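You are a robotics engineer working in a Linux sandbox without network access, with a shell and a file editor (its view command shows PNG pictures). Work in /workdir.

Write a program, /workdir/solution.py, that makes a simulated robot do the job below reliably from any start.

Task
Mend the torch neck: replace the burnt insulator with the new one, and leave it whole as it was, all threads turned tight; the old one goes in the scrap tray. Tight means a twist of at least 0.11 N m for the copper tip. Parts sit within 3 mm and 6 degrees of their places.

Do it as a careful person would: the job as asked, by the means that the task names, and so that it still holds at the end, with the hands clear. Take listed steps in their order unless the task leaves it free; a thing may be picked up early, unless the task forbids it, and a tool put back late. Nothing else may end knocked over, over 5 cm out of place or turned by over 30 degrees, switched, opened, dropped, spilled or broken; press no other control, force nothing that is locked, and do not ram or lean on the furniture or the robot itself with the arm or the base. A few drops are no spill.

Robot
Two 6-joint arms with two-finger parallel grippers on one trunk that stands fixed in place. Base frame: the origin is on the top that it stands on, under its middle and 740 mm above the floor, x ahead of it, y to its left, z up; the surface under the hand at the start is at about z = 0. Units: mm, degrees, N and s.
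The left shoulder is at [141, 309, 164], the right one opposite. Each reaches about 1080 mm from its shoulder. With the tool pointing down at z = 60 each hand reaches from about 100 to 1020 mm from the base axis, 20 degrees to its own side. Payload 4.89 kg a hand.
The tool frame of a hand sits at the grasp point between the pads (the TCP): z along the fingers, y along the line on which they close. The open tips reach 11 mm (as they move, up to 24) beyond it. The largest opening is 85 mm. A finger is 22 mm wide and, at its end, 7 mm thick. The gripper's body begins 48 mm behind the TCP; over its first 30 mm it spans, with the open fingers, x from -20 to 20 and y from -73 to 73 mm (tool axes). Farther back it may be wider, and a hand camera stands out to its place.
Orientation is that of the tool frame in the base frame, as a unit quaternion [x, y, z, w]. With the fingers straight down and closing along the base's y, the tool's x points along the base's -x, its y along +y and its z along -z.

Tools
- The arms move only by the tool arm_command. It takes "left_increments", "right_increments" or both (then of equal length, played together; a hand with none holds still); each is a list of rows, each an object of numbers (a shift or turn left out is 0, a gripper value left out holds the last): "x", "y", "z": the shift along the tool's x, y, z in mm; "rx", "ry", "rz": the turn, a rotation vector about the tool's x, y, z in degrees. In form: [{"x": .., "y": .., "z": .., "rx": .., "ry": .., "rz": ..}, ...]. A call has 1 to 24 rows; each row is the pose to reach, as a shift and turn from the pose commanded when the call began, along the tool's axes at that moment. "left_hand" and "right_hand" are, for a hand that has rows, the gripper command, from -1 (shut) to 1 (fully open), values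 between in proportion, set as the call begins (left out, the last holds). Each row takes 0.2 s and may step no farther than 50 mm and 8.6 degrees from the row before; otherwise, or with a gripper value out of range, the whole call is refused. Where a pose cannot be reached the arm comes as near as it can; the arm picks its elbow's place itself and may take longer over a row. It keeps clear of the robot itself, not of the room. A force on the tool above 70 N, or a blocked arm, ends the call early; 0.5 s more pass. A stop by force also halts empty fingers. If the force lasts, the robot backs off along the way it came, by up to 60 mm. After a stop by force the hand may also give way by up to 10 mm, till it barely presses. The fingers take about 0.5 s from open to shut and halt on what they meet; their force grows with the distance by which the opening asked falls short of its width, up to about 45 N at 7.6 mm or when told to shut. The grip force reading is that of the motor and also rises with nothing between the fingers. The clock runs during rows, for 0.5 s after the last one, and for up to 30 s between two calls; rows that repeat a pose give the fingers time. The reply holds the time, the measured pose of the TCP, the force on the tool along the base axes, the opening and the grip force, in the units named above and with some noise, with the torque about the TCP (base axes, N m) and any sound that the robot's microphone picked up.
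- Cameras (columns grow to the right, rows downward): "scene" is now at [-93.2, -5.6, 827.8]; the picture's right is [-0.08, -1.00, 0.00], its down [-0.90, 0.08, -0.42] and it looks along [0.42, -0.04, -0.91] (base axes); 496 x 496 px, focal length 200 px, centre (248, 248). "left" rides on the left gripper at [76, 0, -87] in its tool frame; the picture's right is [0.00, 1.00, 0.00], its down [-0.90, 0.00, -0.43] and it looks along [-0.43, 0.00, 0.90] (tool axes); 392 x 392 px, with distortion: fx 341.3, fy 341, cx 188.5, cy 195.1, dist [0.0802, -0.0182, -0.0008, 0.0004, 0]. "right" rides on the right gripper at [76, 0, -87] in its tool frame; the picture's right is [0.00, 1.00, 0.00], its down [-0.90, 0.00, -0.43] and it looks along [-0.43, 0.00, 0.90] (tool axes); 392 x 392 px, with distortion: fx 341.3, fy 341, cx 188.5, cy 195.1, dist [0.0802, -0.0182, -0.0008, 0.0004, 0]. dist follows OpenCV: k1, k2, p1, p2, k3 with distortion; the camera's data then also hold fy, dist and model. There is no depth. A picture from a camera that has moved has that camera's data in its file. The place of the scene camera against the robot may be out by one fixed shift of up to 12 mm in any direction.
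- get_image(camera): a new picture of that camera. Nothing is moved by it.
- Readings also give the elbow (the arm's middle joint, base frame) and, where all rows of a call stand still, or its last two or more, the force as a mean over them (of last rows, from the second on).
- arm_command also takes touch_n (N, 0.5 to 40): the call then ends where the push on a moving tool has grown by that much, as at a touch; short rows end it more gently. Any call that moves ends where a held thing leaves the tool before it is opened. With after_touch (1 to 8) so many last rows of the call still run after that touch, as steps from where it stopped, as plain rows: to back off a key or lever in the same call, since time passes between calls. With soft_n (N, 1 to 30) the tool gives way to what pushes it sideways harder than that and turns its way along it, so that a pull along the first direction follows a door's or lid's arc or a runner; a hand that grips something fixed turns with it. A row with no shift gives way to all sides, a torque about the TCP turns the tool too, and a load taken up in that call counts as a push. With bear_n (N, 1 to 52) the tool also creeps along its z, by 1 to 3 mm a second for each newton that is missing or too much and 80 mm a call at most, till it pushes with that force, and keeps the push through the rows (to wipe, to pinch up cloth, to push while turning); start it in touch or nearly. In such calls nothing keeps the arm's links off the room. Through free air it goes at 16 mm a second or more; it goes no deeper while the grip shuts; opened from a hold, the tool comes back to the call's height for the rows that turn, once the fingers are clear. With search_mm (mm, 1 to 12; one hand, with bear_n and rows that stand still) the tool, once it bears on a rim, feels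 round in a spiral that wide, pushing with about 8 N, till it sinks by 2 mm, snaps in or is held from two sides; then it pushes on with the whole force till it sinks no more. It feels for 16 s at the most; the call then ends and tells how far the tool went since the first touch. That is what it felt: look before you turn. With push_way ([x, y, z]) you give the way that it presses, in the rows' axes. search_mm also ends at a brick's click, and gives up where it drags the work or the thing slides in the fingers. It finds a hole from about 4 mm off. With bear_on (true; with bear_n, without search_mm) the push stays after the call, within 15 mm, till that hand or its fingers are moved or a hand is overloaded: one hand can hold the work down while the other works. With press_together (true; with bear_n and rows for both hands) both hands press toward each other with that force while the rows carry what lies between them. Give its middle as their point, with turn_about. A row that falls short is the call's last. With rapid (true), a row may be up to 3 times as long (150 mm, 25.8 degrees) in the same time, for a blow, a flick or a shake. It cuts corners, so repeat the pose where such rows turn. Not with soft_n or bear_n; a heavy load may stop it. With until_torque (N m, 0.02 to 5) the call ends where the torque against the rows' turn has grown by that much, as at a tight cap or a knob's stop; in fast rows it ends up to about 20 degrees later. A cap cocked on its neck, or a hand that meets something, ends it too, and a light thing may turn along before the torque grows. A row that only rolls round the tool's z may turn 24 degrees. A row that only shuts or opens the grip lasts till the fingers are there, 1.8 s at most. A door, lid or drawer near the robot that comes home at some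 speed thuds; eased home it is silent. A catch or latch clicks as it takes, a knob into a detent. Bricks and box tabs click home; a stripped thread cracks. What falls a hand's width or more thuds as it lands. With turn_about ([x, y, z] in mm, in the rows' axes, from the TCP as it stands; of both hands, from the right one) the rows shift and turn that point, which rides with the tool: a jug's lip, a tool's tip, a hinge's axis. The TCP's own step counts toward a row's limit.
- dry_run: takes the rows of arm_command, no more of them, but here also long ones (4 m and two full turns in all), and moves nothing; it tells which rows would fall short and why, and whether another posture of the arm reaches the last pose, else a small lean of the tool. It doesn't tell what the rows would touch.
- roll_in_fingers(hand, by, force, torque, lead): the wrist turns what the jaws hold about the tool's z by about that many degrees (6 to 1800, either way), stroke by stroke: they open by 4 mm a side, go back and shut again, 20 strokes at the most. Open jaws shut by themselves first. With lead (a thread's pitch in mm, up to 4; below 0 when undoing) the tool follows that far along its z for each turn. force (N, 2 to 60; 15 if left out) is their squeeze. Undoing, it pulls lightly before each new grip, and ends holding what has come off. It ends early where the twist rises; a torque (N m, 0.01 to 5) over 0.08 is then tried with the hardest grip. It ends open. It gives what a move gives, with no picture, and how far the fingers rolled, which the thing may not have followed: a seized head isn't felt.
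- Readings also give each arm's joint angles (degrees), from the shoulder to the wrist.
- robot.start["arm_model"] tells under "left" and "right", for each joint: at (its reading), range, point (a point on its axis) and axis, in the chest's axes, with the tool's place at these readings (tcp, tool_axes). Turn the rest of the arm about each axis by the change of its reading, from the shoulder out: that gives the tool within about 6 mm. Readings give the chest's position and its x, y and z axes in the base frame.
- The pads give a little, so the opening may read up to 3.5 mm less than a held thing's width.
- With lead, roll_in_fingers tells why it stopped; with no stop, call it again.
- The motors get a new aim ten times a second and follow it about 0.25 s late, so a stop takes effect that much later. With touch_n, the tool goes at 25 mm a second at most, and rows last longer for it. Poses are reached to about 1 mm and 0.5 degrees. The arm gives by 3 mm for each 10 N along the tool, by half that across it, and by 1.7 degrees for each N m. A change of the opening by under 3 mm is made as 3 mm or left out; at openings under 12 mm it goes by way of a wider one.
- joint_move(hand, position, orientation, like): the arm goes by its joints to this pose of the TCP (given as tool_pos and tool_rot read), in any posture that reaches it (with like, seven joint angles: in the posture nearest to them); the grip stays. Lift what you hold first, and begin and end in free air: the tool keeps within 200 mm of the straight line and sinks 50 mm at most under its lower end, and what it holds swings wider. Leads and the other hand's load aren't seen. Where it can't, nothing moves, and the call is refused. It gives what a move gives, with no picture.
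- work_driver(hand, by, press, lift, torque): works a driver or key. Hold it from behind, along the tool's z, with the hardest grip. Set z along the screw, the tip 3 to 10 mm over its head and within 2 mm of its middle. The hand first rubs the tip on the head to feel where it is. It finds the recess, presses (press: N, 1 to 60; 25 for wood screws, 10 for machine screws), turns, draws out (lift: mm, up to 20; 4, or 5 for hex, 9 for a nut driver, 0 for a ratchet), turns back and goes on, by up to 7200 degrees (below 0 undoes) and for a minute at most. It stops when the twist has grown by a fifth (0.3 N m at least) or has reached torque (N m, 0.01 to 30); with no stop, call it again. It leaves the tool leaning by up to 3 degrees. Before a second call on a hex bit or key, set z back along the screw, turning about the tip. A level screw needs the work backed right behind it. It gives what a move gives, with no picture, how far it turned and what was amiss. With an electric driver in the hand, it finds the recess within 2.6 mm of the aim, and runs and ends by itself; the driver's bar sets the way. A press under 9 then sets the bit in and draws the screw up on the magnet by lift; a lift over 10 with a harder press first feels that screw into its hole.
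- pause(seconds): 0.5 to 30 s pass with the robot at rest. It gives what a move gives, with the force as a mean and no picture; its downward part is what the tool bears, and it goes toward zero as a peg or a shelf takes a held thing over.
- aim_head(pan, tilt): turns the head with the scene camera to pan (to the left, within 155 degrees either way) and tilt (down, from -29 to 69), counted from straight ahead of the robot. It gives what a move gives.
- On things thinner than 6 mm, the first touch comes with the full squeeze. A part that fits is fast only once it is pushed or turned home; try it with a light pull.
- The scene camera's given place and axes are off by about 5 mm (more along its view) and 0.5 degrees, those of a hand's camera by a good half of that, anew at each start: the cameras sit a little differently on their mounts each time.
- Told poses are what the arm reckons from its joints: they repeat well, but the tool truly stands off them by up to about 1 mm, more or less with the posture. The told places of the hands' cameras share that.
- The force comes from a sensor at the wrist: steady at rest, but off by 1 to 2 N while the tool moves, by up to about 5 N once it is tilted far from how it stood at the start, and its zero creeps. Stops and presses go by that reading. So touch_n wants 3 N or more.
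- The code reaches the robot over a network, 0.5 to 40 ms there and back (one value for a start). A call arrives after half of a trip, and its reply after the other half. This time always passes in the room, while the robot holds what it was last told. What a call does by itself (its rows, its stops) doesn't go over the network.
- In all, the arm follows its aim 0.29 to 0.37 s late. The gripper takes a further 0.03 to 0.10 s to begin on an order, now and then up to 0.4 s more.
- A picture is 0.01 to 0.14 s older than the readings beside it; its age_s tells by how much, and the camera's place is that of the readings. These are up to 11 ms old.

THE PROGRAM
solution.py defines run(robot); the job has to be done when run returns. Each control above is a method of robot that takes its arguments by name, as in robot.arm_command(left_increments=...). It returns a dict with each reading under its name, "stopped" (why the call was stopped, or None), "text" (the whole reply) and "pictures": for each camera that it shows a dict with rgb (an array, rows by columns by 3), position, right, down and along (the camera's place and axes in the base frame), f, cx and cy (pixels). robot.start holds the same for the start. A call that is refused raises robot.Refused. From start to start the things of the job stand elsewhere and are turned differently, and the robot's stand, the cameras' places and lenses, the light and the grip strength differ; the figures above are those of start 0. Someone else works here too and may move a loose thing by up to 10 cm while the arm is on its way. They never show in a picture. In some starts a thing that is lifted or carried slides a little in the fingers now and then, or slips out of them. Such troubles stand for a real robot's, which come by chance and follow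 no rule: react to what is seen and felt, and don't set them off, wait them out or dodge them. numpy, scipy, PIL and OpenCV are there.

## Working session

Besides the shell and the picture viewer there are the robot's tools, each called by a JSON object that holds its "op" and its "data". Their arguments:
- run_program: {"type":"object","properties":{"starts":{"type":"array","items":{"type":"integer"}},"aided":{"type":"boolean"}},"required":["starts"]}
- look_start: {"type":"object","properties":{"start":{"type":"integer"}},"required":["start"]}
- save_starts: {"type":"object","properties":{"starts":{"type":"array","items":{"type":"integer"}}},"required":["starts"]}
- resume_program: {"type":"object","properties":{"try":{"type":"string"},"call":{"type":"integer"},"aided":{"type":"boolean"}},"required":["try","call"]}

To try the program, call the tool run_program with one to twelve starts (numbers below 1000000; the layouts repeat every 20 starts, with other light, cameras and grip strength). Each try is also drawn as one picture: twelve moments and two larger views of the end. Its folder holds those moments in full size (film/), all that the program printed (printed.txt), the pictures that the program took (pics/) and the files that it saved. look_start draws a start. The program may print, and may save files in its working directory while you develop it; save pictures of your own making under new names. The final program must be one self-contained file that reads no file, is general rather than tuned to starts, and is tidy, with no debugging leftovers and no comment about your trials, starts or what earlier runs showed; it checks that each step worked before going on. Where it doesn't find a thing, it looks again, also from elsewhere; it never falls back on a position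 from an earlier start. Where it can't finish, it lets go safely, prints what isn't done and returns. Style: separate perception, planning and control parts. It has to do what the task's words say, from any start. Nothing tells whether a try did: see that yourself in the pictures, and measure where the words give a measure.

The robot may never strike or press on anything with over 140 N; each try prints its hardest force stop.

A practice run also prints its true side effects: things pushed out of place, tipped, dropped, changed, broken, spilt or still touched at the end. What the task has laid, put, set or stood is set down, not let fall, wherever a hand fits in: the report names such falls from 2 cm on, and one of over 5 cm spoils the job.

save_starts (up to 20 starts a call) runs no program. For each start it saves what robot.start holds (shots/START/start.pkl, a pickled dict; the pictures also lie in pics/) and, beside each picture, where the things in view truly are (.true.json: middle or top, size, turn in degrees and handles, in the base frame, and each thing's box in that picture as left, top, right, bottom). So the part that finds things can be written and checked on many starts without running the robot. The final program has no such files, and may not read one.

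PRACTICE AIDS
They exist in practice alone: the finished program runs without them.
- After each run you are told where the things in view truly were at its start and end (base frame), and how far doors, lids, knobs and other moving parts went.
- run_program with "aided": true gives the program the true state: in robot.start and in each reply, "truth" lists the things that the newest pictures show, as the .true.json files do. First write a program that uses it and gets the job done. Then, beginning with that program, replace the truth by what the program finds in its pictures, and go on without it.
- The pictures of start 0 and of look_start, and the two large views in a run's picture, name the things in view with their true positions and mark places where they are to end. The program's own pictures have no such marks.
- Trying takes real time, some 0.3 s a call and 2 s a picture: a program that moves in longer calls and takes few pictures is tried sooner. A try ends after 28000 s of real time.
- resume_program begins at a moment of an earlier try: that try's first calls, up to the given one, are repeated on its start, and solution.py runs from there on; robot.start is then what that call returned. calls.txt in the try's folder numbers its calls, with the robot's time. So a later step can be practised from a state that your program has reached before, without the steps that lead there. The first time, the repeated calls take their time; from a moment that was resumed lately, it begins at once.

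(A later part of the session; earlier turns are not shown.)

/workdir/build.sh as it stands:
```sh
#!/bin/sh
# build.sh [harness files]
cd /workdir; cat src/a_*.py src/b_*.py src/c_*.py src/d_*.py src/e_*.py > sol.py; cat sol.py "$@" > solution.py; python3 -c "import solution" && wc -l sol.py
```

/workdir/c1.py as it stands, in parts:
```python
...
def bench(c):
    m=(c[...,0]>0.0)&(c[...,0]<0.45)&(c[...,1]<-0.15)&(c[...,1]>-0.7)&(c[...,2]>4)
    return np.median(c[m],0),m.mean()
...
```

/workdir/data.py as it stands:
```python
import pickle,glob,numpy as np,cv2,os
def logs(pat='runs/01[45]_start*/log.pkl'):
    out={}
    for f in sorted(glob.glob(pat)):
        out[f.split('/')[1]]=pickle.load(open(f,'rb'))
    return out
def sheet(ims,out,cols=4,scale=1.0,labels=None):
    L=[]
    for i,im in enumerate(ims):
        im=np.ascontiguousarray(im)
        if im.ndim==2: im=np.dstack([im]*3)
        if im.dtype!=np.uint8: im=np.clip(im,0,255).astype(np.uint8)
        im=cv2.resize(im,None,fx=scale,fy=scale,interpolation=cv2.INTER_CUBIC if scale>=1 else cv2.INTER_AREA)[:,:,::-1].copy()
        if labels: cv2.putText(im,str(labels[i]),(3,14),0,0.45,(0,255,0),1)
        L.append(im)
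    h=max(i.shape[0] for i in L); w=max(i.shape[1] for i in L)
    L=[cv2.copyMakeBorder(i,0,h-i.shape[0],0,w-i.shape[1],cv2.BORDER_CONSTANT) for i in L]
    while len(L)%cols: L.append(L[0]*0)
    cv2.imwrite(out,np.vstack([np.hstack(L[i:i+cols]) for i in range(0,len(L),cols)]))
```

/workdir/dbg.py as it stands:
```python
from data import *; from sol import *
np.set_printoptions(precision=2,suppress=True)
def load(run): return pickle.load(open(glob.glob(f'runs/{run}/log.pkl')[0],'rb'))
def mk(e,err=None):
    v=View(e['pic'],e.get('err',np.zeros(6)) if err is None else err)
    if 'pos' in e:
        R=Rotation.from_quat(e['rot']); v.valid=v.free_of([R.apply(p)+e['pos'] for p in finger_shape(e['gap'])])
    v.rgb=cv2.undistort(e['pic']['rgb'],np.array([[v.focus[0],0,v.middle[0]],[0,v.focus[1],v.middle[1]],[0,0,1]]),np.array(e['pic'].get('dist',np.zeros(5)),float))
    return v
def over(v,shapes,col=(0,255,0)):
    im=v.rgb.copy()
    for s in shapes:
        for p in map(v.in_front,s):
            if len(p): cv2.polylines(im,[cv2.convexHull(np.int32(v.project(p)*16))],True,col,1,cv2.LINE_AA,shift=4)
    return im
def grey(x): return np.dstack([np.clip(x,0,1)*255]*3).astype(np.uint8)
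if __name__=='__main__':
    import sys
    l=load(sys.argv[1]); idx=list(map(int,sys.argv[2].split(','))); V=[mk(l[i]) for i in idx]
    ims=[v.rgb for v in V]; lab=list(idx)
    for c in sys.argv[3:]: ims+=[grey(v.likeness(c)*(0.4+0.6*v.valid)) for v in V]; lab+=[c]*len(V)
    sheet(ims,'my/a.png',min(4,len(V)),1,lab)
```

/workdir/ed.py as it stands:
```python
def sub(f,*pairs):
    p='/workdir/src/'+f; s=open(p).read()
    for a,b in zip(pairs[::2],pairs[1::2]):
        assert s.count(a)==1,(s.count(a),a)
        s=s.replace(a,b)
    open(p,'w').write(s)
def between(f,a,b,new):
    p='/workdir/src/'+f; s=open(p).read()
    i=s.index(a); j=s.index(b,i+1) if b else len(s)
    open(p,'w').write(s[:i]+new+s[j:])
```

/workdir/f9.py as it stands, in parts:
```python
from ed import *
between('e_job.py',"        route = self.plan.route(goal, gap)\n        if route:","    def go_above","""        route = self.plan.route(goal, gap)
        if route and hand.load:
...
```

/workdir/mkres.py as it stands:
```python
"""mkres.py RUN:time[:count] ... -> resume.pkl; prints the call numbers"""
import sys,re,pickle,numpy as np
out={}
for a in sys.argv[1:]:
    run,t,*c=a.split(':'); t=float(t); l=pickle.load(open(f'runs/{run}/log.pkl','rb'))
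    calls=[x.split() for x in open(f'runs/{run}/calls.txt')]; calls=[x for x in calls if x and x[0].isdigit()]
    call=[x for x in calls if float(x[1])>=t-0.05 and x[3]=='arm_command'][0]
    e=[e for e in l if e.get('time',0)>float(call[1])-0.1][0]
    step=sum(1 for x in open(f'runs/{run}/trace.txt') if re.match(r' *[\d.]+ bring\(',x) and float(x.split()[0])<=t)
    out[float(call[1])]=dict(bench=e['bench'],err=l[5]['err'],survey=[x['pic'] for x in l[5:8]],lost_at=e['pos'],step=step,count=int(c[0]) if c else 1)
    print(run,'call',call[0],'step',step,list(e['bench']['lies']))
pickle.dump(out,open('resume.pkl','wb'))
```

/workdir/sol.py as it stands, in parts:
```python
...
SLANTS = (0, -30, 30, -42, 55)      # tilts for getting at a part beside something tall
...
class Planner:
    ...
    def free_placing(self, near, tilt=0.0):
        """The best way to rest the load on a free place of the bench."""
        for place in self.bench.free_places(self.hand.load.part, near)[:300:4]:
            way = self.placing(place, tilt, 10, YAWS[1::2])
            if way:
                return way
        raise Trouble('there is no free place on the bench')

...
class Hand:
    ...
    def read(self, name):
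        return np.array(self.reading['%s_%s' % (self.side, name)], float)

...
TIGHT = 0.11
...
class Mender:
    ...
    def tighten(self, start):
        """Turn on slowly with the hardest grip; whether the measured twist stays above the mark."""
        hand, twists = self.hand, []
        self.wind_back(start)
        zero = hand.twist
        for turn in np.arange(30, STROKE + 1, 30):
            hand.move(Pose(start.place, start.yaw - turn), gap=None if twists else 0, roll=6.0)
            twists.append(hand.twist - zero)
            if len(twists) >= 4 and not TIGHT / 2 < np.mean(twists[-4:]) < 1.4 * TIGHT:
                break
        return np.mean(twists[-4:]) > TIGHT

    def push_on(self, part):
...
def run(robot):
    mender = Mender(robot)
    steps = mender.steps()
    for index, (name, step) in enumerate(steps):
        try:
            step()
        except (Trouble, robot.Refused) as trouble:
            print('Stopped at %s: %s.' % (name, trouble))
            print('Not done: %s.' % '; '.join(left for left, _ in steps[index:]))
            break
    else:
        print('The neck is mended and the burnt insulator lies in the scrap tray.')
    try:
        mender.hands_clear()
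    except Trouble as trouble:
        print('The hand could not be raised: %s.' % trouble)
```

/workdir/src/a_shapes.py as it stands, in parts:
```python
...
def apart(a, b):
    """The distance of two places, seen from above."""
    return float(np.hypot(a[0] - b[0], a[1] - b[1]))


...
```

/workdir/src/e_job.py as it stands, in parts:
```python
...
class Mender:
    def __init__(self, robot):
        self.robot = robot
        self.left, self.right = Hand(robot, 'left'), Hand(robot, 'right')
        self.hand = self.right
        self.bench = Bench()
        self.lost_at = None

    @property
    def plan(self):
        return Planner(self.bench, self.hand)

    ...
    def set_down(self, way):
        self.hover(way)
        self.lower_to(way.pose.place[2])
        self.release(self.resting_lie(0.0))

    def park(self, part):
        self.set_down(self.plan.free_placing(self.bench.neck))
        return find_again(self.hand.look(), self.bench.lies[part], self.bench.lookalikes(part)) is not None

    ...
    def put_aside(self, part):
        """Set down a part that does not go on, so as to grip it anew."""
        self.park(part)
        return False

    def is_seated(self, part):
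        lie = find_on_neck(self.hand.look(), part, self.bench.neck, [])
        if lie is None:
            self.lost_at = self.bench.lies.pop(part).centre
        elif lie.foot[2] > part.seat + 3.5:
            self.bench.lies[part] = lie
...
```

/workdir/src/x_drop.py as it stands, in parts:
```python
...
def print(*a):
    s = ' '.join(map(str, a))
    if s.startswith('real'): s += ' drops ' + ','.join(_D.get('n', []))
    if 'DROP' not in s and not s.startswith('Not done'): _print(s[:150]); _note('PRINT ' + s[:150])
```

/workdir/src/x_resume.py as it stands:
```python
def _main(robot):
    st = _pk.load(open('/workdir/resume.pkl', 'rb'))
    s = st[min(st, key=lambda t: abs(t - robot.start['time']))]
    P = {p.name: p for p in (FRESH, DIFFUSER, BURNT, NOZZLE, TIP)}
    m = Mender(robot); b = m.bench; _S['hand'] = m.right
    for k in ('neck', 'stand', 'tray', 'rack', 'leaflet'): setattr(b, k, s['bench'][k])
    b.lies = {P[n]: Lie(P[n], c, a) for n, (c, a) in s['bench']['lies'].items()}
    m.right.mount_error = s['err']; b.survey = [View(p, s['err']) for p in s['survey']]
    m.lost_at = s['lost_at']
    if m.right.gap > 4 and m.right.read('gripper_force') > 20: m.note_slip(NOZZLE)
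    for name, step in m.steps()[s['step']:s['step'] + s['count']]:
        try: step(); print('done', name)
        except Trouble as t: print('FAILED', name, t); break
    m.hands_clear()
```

{"op": "run_program", "data": {"starts": [11,13,30,31,32,33,34,35,36,37], "aided": true}}

```text
start 11: the program ran to its end; ended at 517 s after 353 calls; force stops 0; side effects: none; picture: runs/050_start11/film.png
truly, at the start (base frame, mm): new insulator middle [252.0, 12.0, 8.0], turned -52.0 degrees; copper nozzle middle [155.0, 95.0, 109.0], turned -90.0 degrees; neck scrap top [172.0, -95.0, 4.0], turned 93.0 degrees; leaflet middle [416.0, 356.0, 133.0], turned -76.0 degrees
truly, at the end (base frame, mm): copper nozzle middle [155.0, 95.0, 109.0], turned -91.0 degrees; burnt insulator middle [171.0, -94.0, 12.0], turned 24.0 degrees; neck scrap top [172.0, -95.0, 4.0], turned 93.0 degrees; scrap tray middle [172.0, -95.0, 14.0], turned 93.0 degrees; ball valve lever middle [376.0, -348.0, 48.0], turned to 0.0 degrees (shut 90.0, open 0.0); ball valve middle [370.0, -335.0, 22.0], turned -65.0 degrees
truly, parts that move: ball valve lever turns from 90 (shut) to 0 (open) degrees: 0 at the start, 0 to 0 on the way, 0 at the end
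The neck is mended and the burnt insulator lies in the scrap tray.
real 843 sim 518 drops burnt,tip,nozzle

start 13: the program ran to its end; ended at 1197 s after 876 calls; force stops 0; side effects: none; picture: runs/050_start13/film.png
truly, at the start (base frame, mm): new insulator middle [160.0, 57.0, 8.0], turned -85.0 degrees; copper nozzle middle [305.0, 145.0, 109.0], turned -90.0 degrees; neck scrap top [335.0, -96.0, 4.0], turned 78.0 degrees; leaflet middle [562.0, 268.0, 133.0], turned -76.0 degrees; scrap tray middle [335.0, -96.0, 14.0], turned 78.0 degrees
truly, at the end (base frame, mm): new insulator middle [305.0, 145.0, 82.0], turned -79.0 degrees; gas diffuser middle [305.0, 145.0, 99.0], turned -79.0 degrees; copper tip middle [305.0, 145.0, 121.0], turned -91.0 degrees; copper nozzle middle [208.0, 116.0, 35.0], turned -61.0 degrees; burnt insulator middle [333.0, -97.0, 12.0], turned -45.0 degrees; neck scrap top [335.0, -96.0, 4.0], turned 78.0 degrees; scrap tray middle [335.0, -96.0, 14.0], turned 78.0 degrees; ball valve lever middle [526.0, -299.0, 48.0], turned to 0.0 degrees (shut 90.0, open 0.0); ball valve middle [520.0, -285.0, 22.0], turned -65.0 degrees
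truly, parts that move: ball valve lever turns from 90 (shut) to 0 (open) degrees: 0 at the start, 0 to 0 on the way, 0 at the end
Stopped at pushing the nozzle on: the copper nozzle did not get to its place.
real 1978 sim 1196 drops nozzle,tip,new,tip,nozzle

start 30: the program ran to its end; ended at 520 s after 383 calls; force stops 0; side effects: none; picture: runs/050_start30/film.png
truly, at the start (base frame, mm): copper nozzle middle [305.0, 45.0, 109.0], turned -90.0 degrees; neck scrap top [376.0, -127.0, 4.0], turned 126.0 degrees; leaflet middle [582.0, 298.0, 133.0], turned -77.0 degrees; ball valve lever middle [526.0, -399.0, 48.0], turned to 0.0 degrees (shut 90.0, open 0.0); ball valve middle [520.0, -385.0, 22.0], turned -65.0 degrees; scrap tray middle [376.0, -127.0, 14.0], turned 126.0 degrees
truly, at the end (base frame, mm): copper nozzle middle [305.0, 45.0, 109.0], turned -150.0 degrees; burnt insulator middle [375.0, -130.0, 12.0], turned -76.0 degrees; neck scrap top [376.0, -127.0, 4.0], turned 126.0 degrees; scrap tray middle [376.0, -127.0, 14.0], turned 126.0 degrees
truly, parts that move: ball valve lever turns from 90 (shut) to 0 (open) degrees: 0 at the start, 0 to 0 on the way, 0 at the end
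The neck is mended and the burnt insulator lies in the scrap tray.
real 796 sim 520 drops diffuser,new,diffuser,tip

start 31: the program ran to its end; ended at 849 s after 615 calls; force stops 0; side effects: none; picture: runs/050_start31/film.png
truly, at the start (base frame, mm): new insulator middle [252.0, 12.0, 8.0], turned -52.0 degrees; copper nozzle middle [155.0, 95.0, 109.0], turned -90.0 degrees; neck scrap top [172.0, -95.0, 4.0], turned 93.0 degrees; leaflet middle [416.0, 356.0, 133.0], turned -76.0 degrees
truly, at the end (base frame, mm): copper nozzle middle [154.0, 96.0, 110.0], turned -135.0 degrees; burnt insulator middle [173.0, -93.0, 12.0], turned -89.0 degrees; neck scrap top [172.0, -95.0, 4.0], turned 93.0 degrees; scrap tray middle [172.0, -95.0, 14.0], turned 93.0 degrees; ball valve lever middle [376.0, -348.0, 48.0], turned to 0.0 degrees (shut 90.0, open 0.0); ball valve middle [370.0, -335.0, 22.0], turned -65.0 degrees
truly, parts that move: ball valve lever turns from 90 (shut) to 0 (open) degrees: 0 at the start, 0 to 0 on the way, 0 at the end
The neck is mended and the burnt insulator lies in the scrap tray.
real 1254 sim 849 drops nozzle,tip,diffuser,new,tip,nozzle

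start 32: the program ran to its end; ended at 538 s after 366 calls; force stops 0; side effects: none; picture: runs/050_start32/film.png
truly, at the start (base frame, mm): copper nozzle middle [255.0, 45.0, 109.0], turned -90.0 degrees; neck scrap top [329.0, -92.0, 4.0], turned -42.0 degrees; leaflet middle [600.0, 236.0, 133.0], turned -94.0 degrees; ball valve lever middle [476.0, -399.0, 48.0], turned to 0.0 degrees (shut 90.0, open 0.0); ball valve middle [470.0, -385.0, 22.0], turned -65.0 degrees; scrap tray middle [329.0, -92.0, 14.0], turned -42.0 degrees
truly, at the end (base frame, mm): copper nozzle middle [255.0, 45.0, 109.0], turned -90.0 degrees; burnt insulator middle [328.0, -93.0, 12.0], turned -90.0 degrees; neck scrap top [329.0, -92.0, 4.0], turned -42.0 degrees; scrap tray middle [329.0, -92.0, 14.0], turned -42.0 degrees; ball valve lever middle [476.0, -399.0, 48.0], turned to 0.0 degrees (shut 90.0, open 0.0); ball valve middle [470.0, -385.0, 22.0], turned -65.0 degrees
truly, parts that move: ball valve lever turns from 90 (shut) to 0 (open) degrees: 0 at the start, 0 to 0 on the way, 0 at the end
The neck is mended and the burnt insulator lies in the scrap tray.
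real 837 sim 538 drops diffuser,burnt,new,tip

start 33: the program ran to its end; ended at 647 s after 469 calls; force stops 0; side effects: none; picture: runs/050_start33/film.png
truly, at the start (base frame, mm): new insulator middle [160.0, 57.0, 8.0], turned -85.0 degrees; copper nozzle middle [305.0, 145.0, 109.0], turned -90.0 degrees; neck scrap top [335.0, -96.0, 4.0], turned 78.0 degrees; ball valve lever middle [526.0, -299.0, 48.0], turned to 0.0 degrees (shut 90.0, open 0.0); ball valve middle [520.0, -285.0, 22.0], turned -65.0 degrees; leaflet middle [562.0, 268.0, 133.0], turned -76.0 degrees; scrap tray middle [335.0, -96.0, 14.0], turned 78.0 degrees
truly, at the end (base frame, mm): copper tip middle [305.0, 145.0, 121.0], turned 154.0 degrees; copper nozzle middle [305.0, 145.0, 109.0], turned -120.0 degrees; burnt insulator middle [333.0, -99.0, 12.0], turned -88.0 degrees; neck scrap top [335.0, -96.0, 4.0], turned 78.0 degrees; scrap tray middle [335.0, -96.0, 14.0], turned 78.0 degrees; ball valve lever middle [526.0, -299.0, 48.0], turned to 0.0 degrees (shut 90.0, open 0.0); ball valve middle [520.0, -285.0, 22.0], turned -65.0 degrees
truly, parts that move: ball valve lever turns from 90 (shut) to 0 (open) degrees: 0 at the start, 0 to 0 on the way, 0 at the end
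The neck is mended and the burnt insulator lies in the scrap tray.
real 995 sim 647 drops diffuser,burnt,diffuser,tip

start 34: the program ran to its end; ended at 554 s after 391 calls; force stops 0; side effects: none; picture: runs/050_start34/film.png
truly, at the start (base frame, mm): copper nozzle middle [305.0, 145.0, 109.0], turned -90.0 degrees; neck scrap top [398.0, 20.0, 4.0], turned -17.0 degrees; leaflet middle [545.0, 378.0, 133.0], turned -92.0 degrees; ball valve lever middle [526.0, -299.0, 48.0], turned to 0.0 degrees (shut 90.0, open 0.0); scrap tray middle [398.0, 20.0, 14.0], turned -17.0 degrees; ball valve middle [520.0, -285.0, 22.0], turned -65.0 degrees
truly, at the end (base frame, mm): copper tip middle [305.0, 145.0, 121.0], turned 37.0 degrees; copper nozzle middle [305.0, 145.0, 109.0], turned -83.0 degrees; burnt insulator middle [398.0, 18.0, 12.0], turned -90.0 degrees; neck scrap top [398.0, 20.0, 4.0], turned -17.0 degrees; scrap tray middle [398.0, 20.0, 14.0], turned -17.0 degrees; ball valve middle [520.0, -285.0, 22.0], turned -65.0 degrees
truly, parts that move: ball valve lever turns from 90 (shut) to 0 (open) degrees: 0 at the start, 0 to 0 on the way, 0 at the end
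Trying again, since the gas diffuser slipped.
Trying again, since the copper tip slipped.
The neck is mended and the burnt insulator lies in the scrap tray.
real 875 sim 554 drops tip,new,diffuser

start 35: the program ran to its end; ended at 760 s after 572 calls; force stops 0; side effects: none; picture: runs/050_start35/film.png
truly, at the start (base frame, mm): new insulator middle [105.0, -93.0, 8.0], turned -3.0 degrees; copper nozzle middle [305.0, 45.0, 109.0], turned -90.0 degrees; neck scrap top [223.0, -82.0, 4.0], turned 17.0 degrees; leaflet middle [603.0, 288.0, 133.0], turned -90.0 degrees; ball valve lever middle [526.0, -399.0, 48.0], turned to 0.0 degrees (shut 90.0, open 0.0); ball valve middle [520.0, -385.0, 22.0], turned -65.0 degrees
truly, at the end (base frame, mm): copper nozzle middle [305.0, 45.0, 109.0], turned 74.0 degrees; burnt insulator middle [222.0, -83.0, 12.0], turned -123.0 degrees; neck scrap top [223.0, -82.0, 4.0], turned 17.0 degrees; scrap tray middle [223.0, -82.0, 14.0], turned 17.0 degrees; ball valve lever middle [526.0, -399.0, 48.0], turned to 0.0 degrees (shut 90.0, open 0.0)
truly, parts that move: ball valve lever turns from 90 (shut) to 0 (open) degrees: 0 at the start, 0 to 0 on the way, 0 at the end
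The neck is mended and the burnt insulator lies in the scrap tray.
real 1125 sim 760 drops nozzle,tip,diffuser,burnt,diffuser,tip,nozzle

start 36: the program ran to its end; ended at 419 s after 287 calls; force stops 0; side effects: none; picture: runs/050_start36/film.png
truly, at the start (base frame, mm): new insulator middle [344.0, -23.0, 8.0], turned 160.0 degrees; copper nozzle middle [305.0, 95.0, 109.0], turned -90.0 degrees; neck scrap top [233.0, -51.0, 4.0], turned 8.0 degrees; leaflet middle [543.0, 228.0, 133.0], turned -84.0 degrees; ball valve lever middle [526.0, -349.0, 48.0], turned to 0.0 degrees (shut 90.0, open 0.0); ball valve middle [520.0, -335.0, 22.0], turned -65.0 degrees; scrap tray middle [233.0, -51.0, 14.0], turned 8.0 degrees
truly, at the end (base frame, mm): copper tip middle [305.0, 95.0, 121.0], turned 44.0 degrees; copper nozzle middle [305.0, 95.0, 109.0], turned -89.0 degrees; burnt insulator middle [231.0, -53.0, 12.0], turned -150.0 degrees; neck scrap top [233.0, -51.0, 4.0], turned 8.0 degrees; scrap tray middle [233.0, -51.0, 14.0], turned 8.0 degrees; ball valve lever middle [526.0, -349.0, 48.0], turned to 0.0 degrees (shut 90.0, open 0.0); ball valve middle [520.0, -335.0, 22.0], turned -65.0 degrees
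truly, parts that move: ball valve lever turns from 90 (shut) to 0 (open) degrees: 0 at the start, 0 to 0 on the way, 0 at the end
The neck is mended and the burnt insulator lies in the scrap tray.
real 697 sim 419 drops tip

start 37: the program ran to its end; ended at 430 s after 300 calls; force stops 0; side effects: none; picture: runs/050_start37/film.png
truly, at the start (base frame, mm): copper nozzle middle [205.0, 145.0, 109.0], turned -90.0 degrees; neck scrap top [222.0, -99.0, 4.0], turned -81.0 degrees; leaflet middle [447.0, 458.0, 133.0], turned -85.0 degrees; scrap tray middle [222.0, -99.0, 14.0], turned -81.0 degrees; ball valve lever middle [426.0, -299.0, 48.0], turned to 0.0 degrees (shut 90.0, open 0.0)
truly, at the end (base frame, mm): copper nozzle middle [205.0, 145.0, 109.0], turned -90.0 degrees; burnt insulator middle [219.0, -95.0, 12.0], turned -90.0 degrees; neck scrap top [222.0, -99.0, 4.0], turned -81.0 degrees; scrap tray middle [222.0, -99.0, 14.0], turned -81.0 degrees; ball valve lever middle [426.0, -299.0, 48.0], turned to 0.0 degrees (shut 90.0, open 0.0); ball valve middle [420.0, -285.0, 22.0], turned -65.0 degrees
truly, parts that move: ball valve lever turns from 90 (shut) to 0 (open) degrees: 0 at the start, 0 to 0 on the way, 0 at the end
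The neck is mended and the burnt insulator lies in the scrap tray.
real 726 sim 430 drops tip
```

```bash
cd /workdir; grep -v "^stopped" runs/050_start13/trace.txt | sed 's/  */ /g; s/copper //; s/ insulator//' | awk '/screw_in\(/{f=1} f' | grep -v "holds_fast\|look #\|by as much" | cut -c1-170 | sed -n 1,75p
```

```text
 368.7 screw_in(tip)
 375.9 DROP tip at <[308.4 104.6 153. ] y165 t0>
 378.8 sight(tip)
 387.2 find_part(tip) -> None 
 391.1 find_part(tip) -> None 
 398.9 find_part(tip) -> <tip [308.4 96.1 28. ] up> err [-0.6 -1.9 0. ] tilt 0 yaw -138.0
 407.4 find_part(tip,([308.4 96.1 28. ],130)) -> <tip [309.3 96.9 28. ] up> err [ 0.3 -1.1 0. ] tilt 0 yaw -138.0
 407.4 sight -> <tip [309.3 96.9 28. ] up> 
 407.4 take(<tip [309.3 96.9 28. ] up>,G<[309.3 96.9 41. ] y90 t0> w15 g35)
 413.5 feel_down(41.00,5) -> False at [309.3 97.5 41. ] F [-0.5 -0.7 0.2] Tz 0.01 gap 35.2 gf 0
 415.6 find_again(<tip [309.3 96.9 28. ] up>) -> <tip [309.5 96.1 28. ] up> err [ 0.5 -1.9 0. ] tilt 0 yaw -138.0
 416.8 grip(<tip [309.3 96.9 28. ] up>,15) -> True at [309.2 96.3 41. ] F [-0.3 -1.1 0.3] Tz 0.00 gap 14.8 gf 46
 416.8 take -> True 
 416.8 screw_in(tip)
 430.9 feel_down(134.01) -> True at [306.1 145.7 140.3] F [ 0.6 -0.6 1.5] Tz 0.00 gap 14.8 gf 47
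 435.6 run_down(203.90)
 445.8 !! <[304.7 143.2 138. ] y-96 t0> Tz 0.00
 453.9 !! <[304.7 143.2 136.9] y-96 t0> Tz 0.02
 462.0 !! <[304.7 143.2 135.9] y-96 t0> Tz 0.00
 470.6 !! <[304.7 143.2 134.8] y-96 t0> Tz 0.00
 478.7 !! <[304.7 143.2 134. ] y-96 t0> Tz 0.02
 484.8 !! stopped in row 6 (right hand): the torque grew by the amount asked; the commanded pose is now the measured one <[304.9 145.1 133.8] y139 t0> Tz -0.04
 484.8 tighten(<[304.7 143.2 134. ] y204 t0>)
 489.8 !! <[304.7 143.2 134. ] y174 t0> Tz 0.14
 491.5 !! <[304.7 143.2 134. ] y144 t0> Tz 0.20
 493.1 !! <[304.7 143.2 134. ] y114 t0> Tz 0.16
 494.8 !! <[304.7 143.2 134. ] y84 t0> Tz 0.13
 494.8 tighten -> True 
 497.3 find_on_neck(tip,[305.1 144.6]) -> <tip [305.1 144.6 121. ] up> err [ 0.1 -0.4 0. ] tilt 0 yaw -91.0
 497.3 screw_in -> True 
 497.3 bring(nozzle)
 497.3 sight(nozzle)
 502.3 find_part(nozzle,([210.3 114.9 35. ],130)) -> <nozzle [210.6 114.3 35. ] up> err [-0.4 -0.7 0. ] tilt 0 yaw -108.0
 502.3 sight -> <nozzle [210.6 114.3 35. ] up> 
 502.3 take(<nozzle [210.6 114.3 35. ] up>,G<[210.6 114.3 44. ] y90 t0> w28 g48)
 509.3 feel_down(44.00,5) -> False at [210.3 114.6 44.6] F [ 0.6 -0.1 -0.2] Tz 0.00 gap 48.5 gf 0
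 511.4 find_again(<nozzle [210.6 114.3 35. ] up>) -> <nozzle [210.6 115. 35. ] up> err [-0.4 0. 0. ] tilt 0 yaw -108.0
 512.8 grip(<nozzle [210.6 114.3 35. ] up>,28) -> True at [210.3 113.8 44.9] F [0. 0.4 0.2] Tz 0.00 gap 27.2 gf 46
 512.8 take -> True 
 512.8 push_on(nozzle)
 519.9 DROP nozzle at <[264.9 131.1 200. ] y90 t0>
 522.7 sight(nozzle)
 528.5 find_part(nozzle) -> None 
 532.3 find_by_bore(<nozzle [147.7 130.6 35. ] up>,8) -> <nozzle [152.8 130.3 35. ] up> err [ 2.8 -0.7 0. ] tilt 180 yaw -87.0
 532.3 find_part(nozzle) -> <nozzle [152.8 130.3 35. ] up> err [ 2.8 -0.7 0. ] tilt 180 yaw -87.0
 537.0 find_part(nozzle,([152.8 130.3 35. ],130)) -> <nozzle [146. 130.7 35. ] up> err [-4. -0.3 0. ] tilt 180 yaw -87.0
 537.0 sight -> <nozzle [146. 130.7 35. ] up> 
 537.0 take(<nozzle [146. 130.7 35. ] up>,G<[146. 130.7 44. ] y180 t0> w28 g48)
 544.0 feel_down(44.00,5) -> False at [145.5 130.7 44.8] F [ 0.1 -0.6 0.3] Tz 0.02 gap 48.5 gf 0
 546.2 find_again(<nozzle [146. 130.7 35. ] up>) -> <nozzle [144.3 131. 35. ] up> err [-5.7 -0. 0. ] tilt 180 yaw -87.0
 547.9 grip(<nozzle [146. 130.7 35. ] up>,28) -> True at [146.6 130.6 44.7] F [-0.1 -0.2 0.3] Tz 0.01 gap 28.1 gf 46
 547.9 take -> True 
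 547.9 push_on(nozzle)
 557.1 feel_down(112.70,5) -> True at [304.9 144.9 166.3] F [1. 0. 0.7] Tz 0.03 gap 28.1 gf 46
 562.8 !! the right tool went since the first touch: [-2.3, 0.4, -13.4] | stopped in row 2 (right hand): it sank and bears again, or is held from two sides; the commanded
 562.8 feel_for_hole() -> None at [302.2 145.3 153.1] F [ 0.2 -0.7 1.1] Tz 0.00 gap 28.1 gf 46
 571.8 feel_down(112.70,5) -> True at [305.4 144.9 166.1] F [0.6 0.3 0.1] Tz 0.02 gap 28.1 gf 46
 577.3 !! the right tool went since the first touch: [-1.3, 0.6, -13.3] | stopped in row 2 (right hand): it sank and bears again, or is held from two sides; the commanded
 577.3 feel_for_hole() -> None at [304.2 145.6 152.8] F [-0.4 -0.3 0.3] Tz 0.02 gap 28.1 gf 46
 584.3 feel_down(112.70,5) -> True at [305.8 145.1 166.2] F [ 0.2 -0.2 0.6] Tz 0.00 gap 28.1 gf 45
 590.1 !! the right tool went since the first touch: [-2.1, 0.6, -13.0] | stopped in row 2 (right hand): it sank and bears again, or is held from two sides; the commanded
 590.1 feel_for_hole() -> None at [303.5 145.7 153. ] F [ 0.7 -0.9 0.5] Tz 0.01 gap 28.1 gf 46
 591.5 park(nozzle)
 591.5 free_placing([305.1 144.6]) -> G<[210.5 114.7 44.8] y150 t0> w28 g48 
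 591.5 set_down(G<[210.5 114.7 44.8] y150 t0> w28 g48)
 602.9 feel_down(-5.25) -> True at [209.7 114.7 45.4] F [ 0.3 -0.8 1.3] Tz -0.01 gap 28.1 gf 46
 605.4 find_by_bore(<nozzle [209.2 115. 35. ] up>,5) -> <nozzle [211.5 109.8 35. ] up> err [ 0.5 -4.2 0. ] tilt 180 yaw -117.0
 605.4 find_again(<nozzle [209.2 115. 35. ] up>) -> <nozzle [211.5 109.8 35. ] up> err [ 0.5 -4.2 0. ] tilt 180 yaw -117.0
 605.4 park -> True 
 605.4 push_on -> False 
 605.4 sight(nozzle)
 608.8 find_by_bore(<nozzle [209.2 115. 35. ] up>,10) -> <nozzle [211.7 109.7 35. ] up> err [ 0.7 -4.3 0. ] tilt 180 yaw -117.0
 608.8 sight -> <nozzle [211.7 109.7 35. ] up> 
 608.8 take(<nozzle [211.7 109.7 35. ] up>,G<[211.7 109.7 44. ] y150 t0> w28 g48)
 615.6 feel_down(44.00,5) -> False at [211.5 109.6 43.6] F [-0.4 0.3 0.6] Tz 0.02 gap 47.9 gf 0
```

```bash
cd /workdir && python3 - <<'E'
from ed import *
sub('e_job.py','''        """Set down a part that does not go on, so as to grip it anew."""
        self.park(part)
        return False
''','''        """Set down a part that does not go on, so as to grip it anew.

        If that has not helped it may be upside down: then it is laid on its side, where its ends can be told apart.
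        """
        tilt = max(SLANTS) if part in self.set_aside and not part.two_way else 0
        self.set_aside ^= {part}
        self.set_down(self.plan.free_placing(self.bench.neck, tilt))
        return False
''','''        self.lost_at = None
''','''        self.lost_at = None
        self.set_aside = set()
''')
E
python3 mkres.py 050_start13:608.8 && ./build.sh src/z_trace.py src/x_resume.py
```

```text
050_start13 call 433 step 8 ['burnt insulator', 'new insulator', 'gas diffuser', 'copper tip']
1688 sol.py
```

{"op": "resume_program", "data": {"try": "050_start13", "call": 433, "aided": true}}

```text
start 13: the program ran to its end; ended at 842 s after 184 calls; force stops 0; side effects: none; picture: runs/051_start13/film.png
truly, at the start (base frame, mm): new insulator middle [160.0, 57.0, 8.0], turned -85.0 degrees; copper nozzle middle [305.0, 145.0, 109.0], turned -90.0 degrees; neck scrap top [335.0, -96.0, 4.0], turned 78.0 degrees; leaflet middle [562.0, 268.0, 133.0], turned -76.0 degrees; scrap tray middle [335.0, -96.0, 14.0], turned 78.0 degrees
truly, at the end (base frame, mm): copper nozzle middle [305.0, 145.0, 109.0], turned -78.0 degrees; burnt insulator middle [333.0, -97.0, 12.0], turned -45.0 degrees; neck scrap top [335.0, -96.0, 4.0], turned 78.0 degrees; scrap tray middle [335.0, -96.0, 14.0], turned 78.0 degrees; ball valve lever middle [526.0, -299.0, 48.0], turned to 0.0 degrees (shut 90.0, open 0.0); ball valve middle [520.0, -285.0, 22.0], turned -65.0 degrees
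truly, parts that move: ball valve lever turns from 90 (shut) to 0 (open) degrees: 0 at the start, 0 to 0 on the way, 0 at the end
done pushing the nozzle on
real 392 sim 842
```

```bash
cd /workdir && r=$(ls runs | tail -1); grep -v "^stopped" runs/$r/trace.txt | sed 's/  */ /g; s/copper //; s/ insulator//' | grep  "sight ->\|set_down\|push_on\|resists\|mouth\|find_part" | cut -c1-150; awk 'length>120{print FILENAME": "FNR}' src/[a-e]_*.py; python3 - <<'E'
import re,ast
s=open('/workdir/sol.py').read(); t=ast.parse(s)
names=set()
for n in ast.walk(t):
    if isinstance(n,(ast.FunctionDef,ast.ClassDef)): names.add(n.name)
    if isinstance(n,ast.Name) and isinstance(n.ctx,ast.Store): names.add(n.id)
    if isinstance(n,ast.alias): names.add(n.asname or n.name)
    if isinstance(n,ast.Attribute) and isinstance(n.ctx,ast.Store): names.add(n.attr)
print([n for n in names if len(re.findall(r'\b%s\b'%n,s))<2])
E
```

```text
 613.7 find_part(nozzle) -> <nozzle [212.2 110.2 35. ] up> err [ 1.2 -3.8 0. ] tilt 180 yaw -117.0
 618.7 sight -> <nozzle [207.7 111.9 35. ] up> 
 627.4 push_on(nozzle)
 674.1 set_down(G<[330.2 25. 44.7] y0 t0> w28 g48)
 688.1 push_on -> False 
 691.5 sight -> <nozzle [328.4 22. 35. ] up> 
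 702.2 push_on(nozzle)
 748.1 set_down(G<[246.7 21.1 35.7] y-30 t55> w28 g48)
 762.3 push_on -> False 
 770.5 find_part(nozzle,([240. 24.7 30.3],130)) -> <nozzle [251.9 16. 14. ] lying 150 slope 0> err [-0.1 -0. 0. ] tilt 90 yaw -120.0
 776.9 find_part(nozzle,([251.9 16. 14. ],130)) -> <nozzle [252. 15.8 14. ] lying 150 slope 0> err [ 0. -0.2 0. ] tilt 90 yaw -120.0
 776.9 sight -> <nozzle [252. 15.8 14. ] lying 150 slope 0> 
 786.7 set_down(G<[269.5 16.7 42.6] y-30 t55> w28 g48)
 804.3 find_part(nozzle,([255.4 24.8 35. ],130)) -> <nozzle [254.4 25.5 35. ] up> err [-0.6 -0.5 0. ] tilt 0 yaw -79.0
 804.3 sight -> <nozzle [254.4 25.5 35. ] up> 
 813.1 push_on(nozzle)
 835.4 resists_tug() -> True at [304.9 145.5 117.4] F [-0.6 -0.1 -3.8] Tz -0.09 gap 27.2 gf 47
 838.0 mouth_height([305.1 144.6]) -> 143.25 
 838.0 push_on -> True 
[]
```

```bash
cd /workdir && ls my | head -30; python3 - <<'E'
from dbg import *
l=load('042_start20'); ims=[]
for i in (28,6): ims.append(cv2.resize(cv2.rotate(l[i]['pic']['rgb'],cv2.ROTATE_180),None,fx=2,fy=2,interpolation=cv2.INTER_CUBIC))
cv2.imwrite('my/a.png',np.hstack(ims)[...,::-1])
E
```

```text
a.png
all0.png
all1.png
b.png
cal.pkl
```

View /workdir/my/a.png

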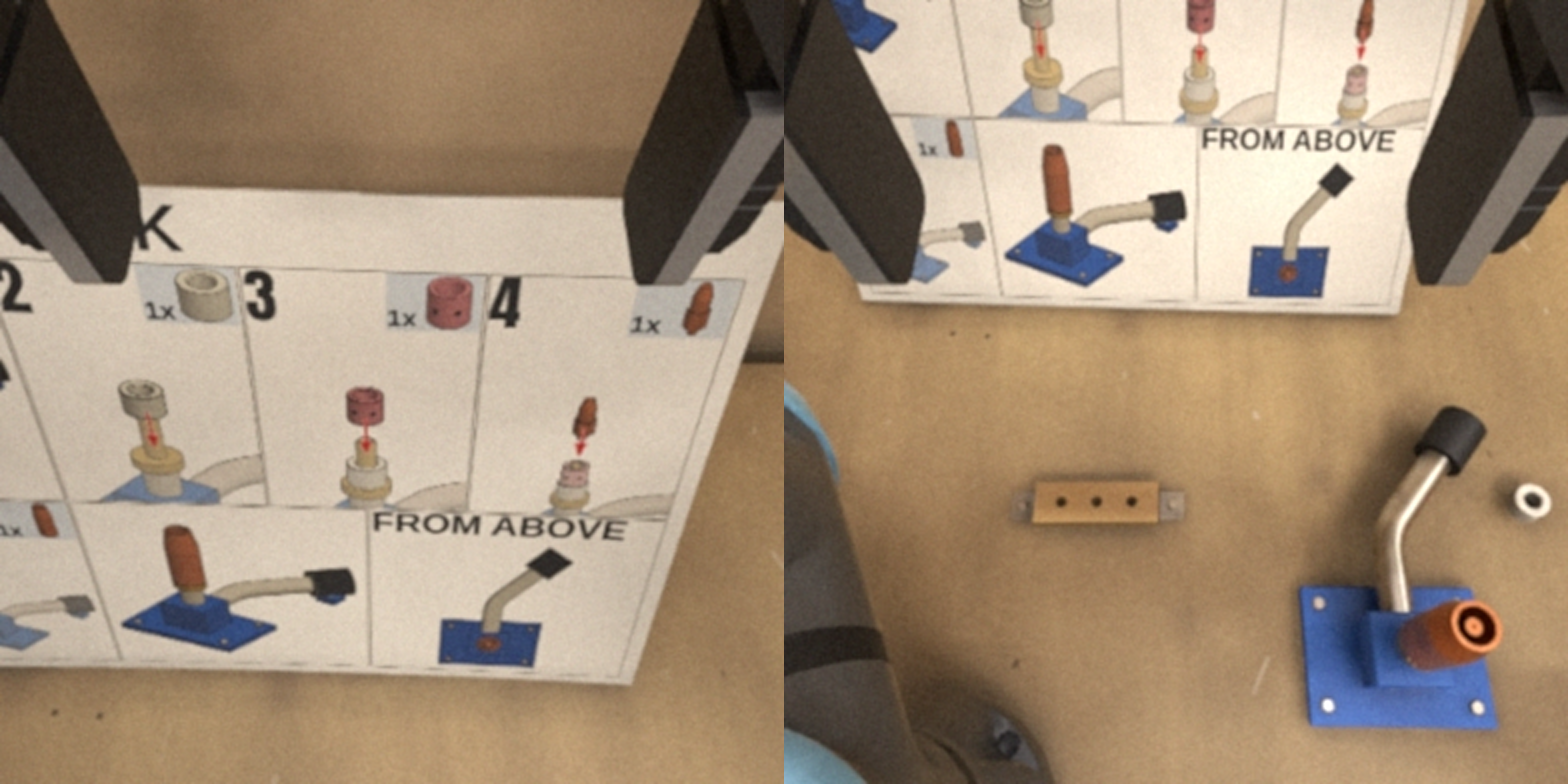

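```bash
cd /workdir && python3 - <<'E'
from ed import *
sub('e_job.py','''        return np.mean(twists[-4:]) > TIGHT
''','''        self.tip_twist = np.mean(twists[-4:])
        return self.tip_twist > TIGHT
''','''        self.set_aside = set()
''','''        self.set_aside = set()
        self.tip_twist = 0.0
''','''        print('The neck is mended and the burnt insulator lies in the scrap tray.')
''','''        print('The neck is mended, its tip tight at %.2f N m; the burnt insulator is in the tray.' % mender.tip_twist)
''')
E
./build.sh; awk 'length>120' sol.py; cp sol.py sol_v3.py; grep -c "truth\|pickle\|open(" solution.py
```

```text
1690 sol.py
0
```

{"op": "run_program", "data": {"starts": [100,101,102,103,104,105,106,107,108,109]}}

```text
start 100: the program ran to its end; ended at 395 s after 277 calls; force stops 0; side effects: none; picture: runs/052_start100/film.png
truly, at the start (base frame, mm): copper nozzle middle [155.0, 145.0, 109.0], turned -90.0 degrees; neck scrap top [172.0, -90.0, 4.0], turned 168.0 degrees; leaflet middle [507.0, 315.0, 133.0], turned -92.0 degrees
truly, at the end (base frame, mm): copper nozzle middle [155.0, 145.0, 109.0], turned -120.0 degrees; burnt insulator middle [172.0, -90.0, 12.0], turned -165.0 degrees; neck scrap top [172.0, -90.0, 4.0], turned 168.0 degrees; ball valve lever middle [376.0, -299.0, 48.0], turned to 0.0 degrees (shut 90.0, open 0.0); scrap tray middle [172.0, -90.0, 14.0], turned 168.0 degrees; ball valve middle [370.0, -285.0, 22.0], turned -65.0 degrees
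truly, parts that move: ball valve lever turns from 90 (shut) to 0 (open) degrees: 0 at the start, 0 to 0 on the way, 0 at the end
The neck is mended, its tip tight at 0.19 N m; the burnt insulator is in the tray.

start 101: the program ran to its end; ended at 389 s after 279 calls; force stops 0; side effects: none; picture: runs/052_start101/film.png
truly, at the start (base frame, mm): copper nozzle middle [205.0, 45.0, 109.0], turned -90.0 degrees; neck scrap top [237.0, -216.0, 4.0], turned 91.0 degrees; leaflet middle [510.0, 147.0, 133.0], turned -99.0 degrees; ball valve lever middle [426.0, -399.0, 48.0], turned to 0.0 degrees (shut 90.0, open 0.0); ball valve middle [420.0, -385.0, 22.0], turned -65.0 degrees; scrap tray middle [237.0, -216.0, 14.0], turned 91.0 degrees
truly, at the end (base frame, mm): copper tip middle [205.0, 45.0, 121.0], turned 150.0 degrees; copper nozzle middle [205.0, 45.0, 109.0], turned -90.0 degrees; burnt insulator middle [237.0, -214.0, 12.0], turned -90.0 degrees; neck scrap top [237.0, -216.0, 4.0], turned 91.0 degrees; scrap tray middle [237.0, -216.0, 14.0], turned 91.0 degrees; leaflet middle [510.0, 147.0, 133.0], turned -99.0 degrees; ball valve middle [420.0, -385.0, 22.0], turned -65.0 degrees
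truly, parts that move: ball valve lever turns from 90 (shut) to 0 (open) degrees: 0 at the start, 0 to 0 on the way, 0 at the end
The neck is mended, its tip tight at 0.16 N m; the burnt insulator is in the tray.

start 102: the program ran to its end; ended at 400 s after 282 calls; force stops 0; side effects: none; picture: runs/052_start102/film.png
truly, at the start (base frame, mm): copper nozzle middle [255.0, 95.0, 109.0], turned -90.0 degrees; neck scrap top [190.0, -78.0, 4.0], turned 9.0 degrees; leaflet middle [509.0, 390.0, 133.0], turned -99.0 degrees; ball valve lever middle [476.0, -349.0, 48.0], turned to 0.0 degrees (shut 90.0, open 0.0); ball valve middle [470.0, -335.0, 22.0], turned -65.0 degrees
truly, at the end (base frame, mm): copper tip middle [255.0, 95.0, 121.0], turned -124.0 degrees; copper nozzle middle [255.0, 95.0, 109.0], turned -150.0 degrees; burnt insulator middle [189.0, -80.0, 12.0], turned -89.0 degrees; neck scrap top [190.0, -78.0, 4.0], turned 9.0 degrees; scrap tray middle [190.0, -78.0, 14.0], turned 9.0 degrees; ball valve lever middle [476.0, -349.0, 48.0], turned to 0.0 degrees (shut 90.0, open 0.0); ball valve middle [470.0, -335.0, 22.0], turned -65.0 degrees
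truly, parts that move: ball valve lever turns from 90 (shut) to 0 (open) degrees: 0 at the start, 0 to 0 on the way, 0 at the end
The neck is mended, its tip tight at 0.17 N m; the burnt insulator is in the tray.

start 103: the program ran to its end; ended at 397 s after 268 calls; force stops 0; side effects: none; picture: runs/052_start103/film.png
truly, at the start (base frame, mm): copper nozzle middle [305.0, 95.0, 109.0], turned -90.0 degrees; neck scrap top [343.0, -69.0, 4.0], turned -74.0 degrees; leaflet middle [527.0, 382.0, 133.0], turned -71.0 degrees; scrap tray middle [343.0, -69.0, 14.0], turned -74.0 degrees; ball valve lever middle [526.0, -349.0, 48.0], turned to 0.0 degrees (shut 90.0, open 0.0); ball valve middle [520.0, -335.0, 22.0], turned -65.0 degrees
truly, at the end (base frame, mm): copper nozzle middle [305.0, 95.0, 109.0], turned -86.0 degrees; burnt insulator middle [342.0, -70.0, 12.0], turned -118.0 degrees; neck scrap top [343.0, -69.0, 4.0], turned -74.0 degrees; scrap tray middle [343.0, -69.0, 14.0], turned -74.0 degrees; ball valve middle [520.0, -335.0, 22.0], turned -65.0 degrees
truly, parts that move: ball valve lever turns from 90 (shut) to 0 (open) degrees: 0 at the start, 0 to 0 on the way, 0 at the end
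The neck is mended, its tip tight at 0.20 N m; the burnt insulator is in the tray.

start 104: the program ran to its end; ended at 392 s after 274 calls; force stops 0; side effects: none; picture: runs/052_start104/film.png
truly, at the start (base frame, mm): copper nozzle middle [305.0, 45.0, 109.0], turned -90.0 degrees; neck scrap top [401.0, -109.0, 4.0], turned -100.0 degrees; leaflet middle [551.0, 282.0, 133.0], turned -72.0 degrees; ball valve lever middle [526.0, -399.0, 48.0], turned to 0.0 degrees (shut 90.0, open 0.0); ball valve middle [520.0, -385.0, 22.0], turned -65.0 degrees; scrap tray middle [401.0, -109.0, 14.0], turned -100.0 degrees
truly, at the end (base frame, mm): copper nozzle middle [305.0, 45.0, 109.0], turned -90.0 degrees; burnt insulator middle [400.0, -108.0, 12.0], turned -90.0 degrees; neck scrap top [401.0, -109.0, 4.0], turned -100.0 degrees; scrap tray middle [401.0, -109.0, 14.0], turned -100.0 degrees
truly, parts that move: ball valve lever turns from 90 (shut) to 0 (open) degrees: 0 at the start, 0 to 0 on the way, 0 at the end
The neck is mended, its tip tight at 0.19 N m; the burnt insulator is in the tray.

start 105: the program ran to its end; ended at 427 s after 294 calls; force stops 0; side effects: none; picture: runs/052_start105/film.png
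truly, at the start (base frame, mm): copper nozzle middle [305.0, 145.0, 109.0], turned -90.0 degrees; neck scrap top [360.0, -103.0, 4.0], turned -103.0 degrees; leaflet middle [569.0, 406.0, 133.0], turned -106.0 degrees; scrap tray middle [360.0, -103.0, 14.0], turned -103.0 degrees
truly, at the end (base frame, mm): copper tip middle [305.0, 145.0, 121.0], turned -28.0 degrees; copper nozzle middle [305.0, 145.0, 109.0], turned -90.0 degrees; burnt insulator middle [359.0, -104.0, 12.0], turned -30.0 degrees; neck scrap top [360.0, -103.0, 4.0], turned -103.0 degrees; scrap tray middle [360.0, -103.0, 14.0], turned -103.0 degrees; ball valve lever middle [526.0, -299.0, 48.0], turned to 0.0 degrees (shut 90.0, open 0.0); ball valve middle [520.0, -285.0, 22.0], turned -65.0 degrees
truly, parts that move: ball valve lever turns from 90 (shut) to 0 (open) degrees: 0 at the start, 0 to 0 on the way, 0 at the end
Trying again, since the burnt insulator slipped.
The neck is mended, its tip tight at 0.21 N m; the burnt insulator is in the tray.

start 106: the program ran to its end; ended at 394 s after 266 calls; force stops 0; side effects: none; picture: runs/052_start106/film.png
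truly, at the start (base frame, mm): new insulator middle [207.0, -16.0, 8.0], turned -5.0 degrees; copper nozzle middle [305.0, 95.0, 109.0], turned -90.0 degrees; neck scrap top [381.0, -56.0, 4.0], turned 37.0 degrees; leaflet middle [528.0, 324.0, 133.0], turned -82.0 degrees; scrap tray middle [381.0, -56.0, 14.0], turned 37.0 degrees; ball valve lever middle [526.0, -349.0, 48.0], turned to 0.0 degrees (shut 90.0, open 0.0); ball valve middle [520.0, -335.0, 22.0], turned -65.0 degrees
truly, at the end (base frame, mm): copper nozzle middle [305.0, 95.0, 109.0], turned -90.0 degrees; burnt insulator middle [380.0, -58.0, 12.0], turned -120.0 degrees; neck scrap top [381.0, -56.0, 4.0], turned 37.0 degrees; scrap tray middle [381.0, -56.0, 14.0], turned 37.0 degrees; ball valve lever middle [526.0, -349.0, 48.0], turned to 0.0 degrees (shut 90.0, open 0.0); ball valve middle [520.0, -335.0, 22.0], turned -65.0 degrees
truly, parts that move: ball valve lever turns from 90 (shut) to 0 (open) degrees: 0 at the start, 0 to 0 on the way, 0 at the end
The neck is mended, its tip tight at 0.20 N m; the burnt insulator is in the tray.

start 107: the program ran to its end; ended at 490 s after 355 calls; force stops 0; side effects: none; picture: runs/052_start107/film.png
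truly, at the start (base frame, mm): copper nozzle middle [255.0, 95.0, 109.0], turned -90.0 degrees; neck scrap top [435.0, -106.0, 4.0], turned -60.0 degrees; leaflet middle [505.0, 338.0, 133.0], turned -71.0 degrees; ball valve lever middle [476.0, -349.0, 48.0], turned to 0.0 degrees (shut 90.0, open 0.0); ball valve middle [470.0, -335.0, 22.0], turned -65.0 degrees; scrap tray middle [435.0, -106.0, 14.0], turned -60.0 degrees
truly, at the end (base frame, mm): copper nozzle middle [255.0, 95.0, 109.0], turned -95.0 degrees; burnt insulator middle [438.0, -108.0, 12.0], turned -49.0 degrees; neck scrap top [435.0, -106.0, 4.0], turned -60.0 degrees; scrap tray middle [435.0, -106.0, 14.0], turned -60.0 degrees; ball valve lever middle [476.0, -349.0, 48.0], turned to 0.0 degrees (shut 90.0, open 0.0); ball valve middle [470.0, -335.0, 22.0], turned -65.0 degrees
truly, parts that move: ball valve lever turns from 90 (shut) to 0 (open) degrees: 0 at the start, 0 to 0 on the way, 0 at the end
Trying again, since the copper tip slipped.
Trying again, since the copper nozzle slipped.
The neck is mended, its tip tight at 0.19 N m; the burnt insulator is in the tray.

start 108: the program ran to its end; ended at 387 s after 261 calls; force stops 0; side effects: none; picture: runs/052_start108/film.png
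truly, at the start (base frame, mm): copper nozzle middle [305.0, 95.0, 109.0], turned -90.0 degrees; neck scrap top [417.0, -130.0, 4.0], turned -100.0 degrees; scrap tray middle [417.0, -130.0, 14.0], turned -100.0 degrees; leaflet middle [605.0, 318.0, 133.0], turned -74.0 degrees; ball valve lever middle [526.0, -349.0, 48.0], turned to 0.0 degrees (shut 90.0, open 0.0); ball valve middle [520.0, -335.0, 22.0], turned -65.0 degrees
truly, at the end (base frame, mm): copper nozzle middle [305.0, 95.0, 109.0], turned -90.0 degrees; burnt insulator middle [417.0, -131.0, 12.0], turned -90.0 degrees; neck scrap top [417.0, -130.0, 4.0], turned -100.0 degrees; scrap tray middle [417.0, -130.0, 14.0], turned -100.0 degrees; ball valve lever middle [526.0, -349.0, 48.0], turned to 0.0 degrees (shut 90.0, open 0.0); ball valve middle [520.0, -335.0, 22.0], turned -65.0 degrees
truly, parts that move: ball valve lever turns from 90 (shut) to 0 (open) degrees: 0 at the start, 0 to 0 on the way, 0 at the end
The neck is mended, its tip tight at 0.17 N m; the burnt insulator is in the tray.

start 109: the program ran to its end; ended at 407 s after 275 calls; force stops 0; side effects: none; picture: runs/052_start109/film.png
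truly, at the start (base frame, mm): copper nozzle middle [255.0, 95.0, 109.0], turned -90.0 degrees; neck scrap top [266.0, -88.0, 4.0], turned -124.0 degrees; leaflet middle [583.0, 230.0, 133.0], turned -84.0 degrees; ball valve middle [470.0, -335.0, 22.0], turned -65.0 degrees; scrap tray middle [266.0, -88.0, 14.0], turned -124.0 degrees
truly, at the end (base frame, mm): copper tip middle [255.0, 95.0, 121.0], turned -48.0 degrees; copper nozzle middle [255.0, 95.0, 109.0], turned -90.0 degrees; burnt insulator middle [266.0, -91.0, 12.0], turned -89.0 degrees; neck scrap top [266.0, -88.0, 4.0], turned -124.0 degrees; scrap tray middle [266.0, -88.0, 14.0], turned -124.0 degrees; ball valve lever middle [476.0, -349.0, 48.0], turned to 0.0 degrees (shut 90.0, open 0.0); ball valve middle [470.0, -335.0, 22.0], turned -65.0 degrees
truly, parts that move: ball valve lever turns from 90 (shut) to 0 (open) degrees: 0 at the start, 0 to 0 on the way, 0 at the end
The neck is mended, its tip tight at 0.18 N m; the burnt insulator is in the tray.
```

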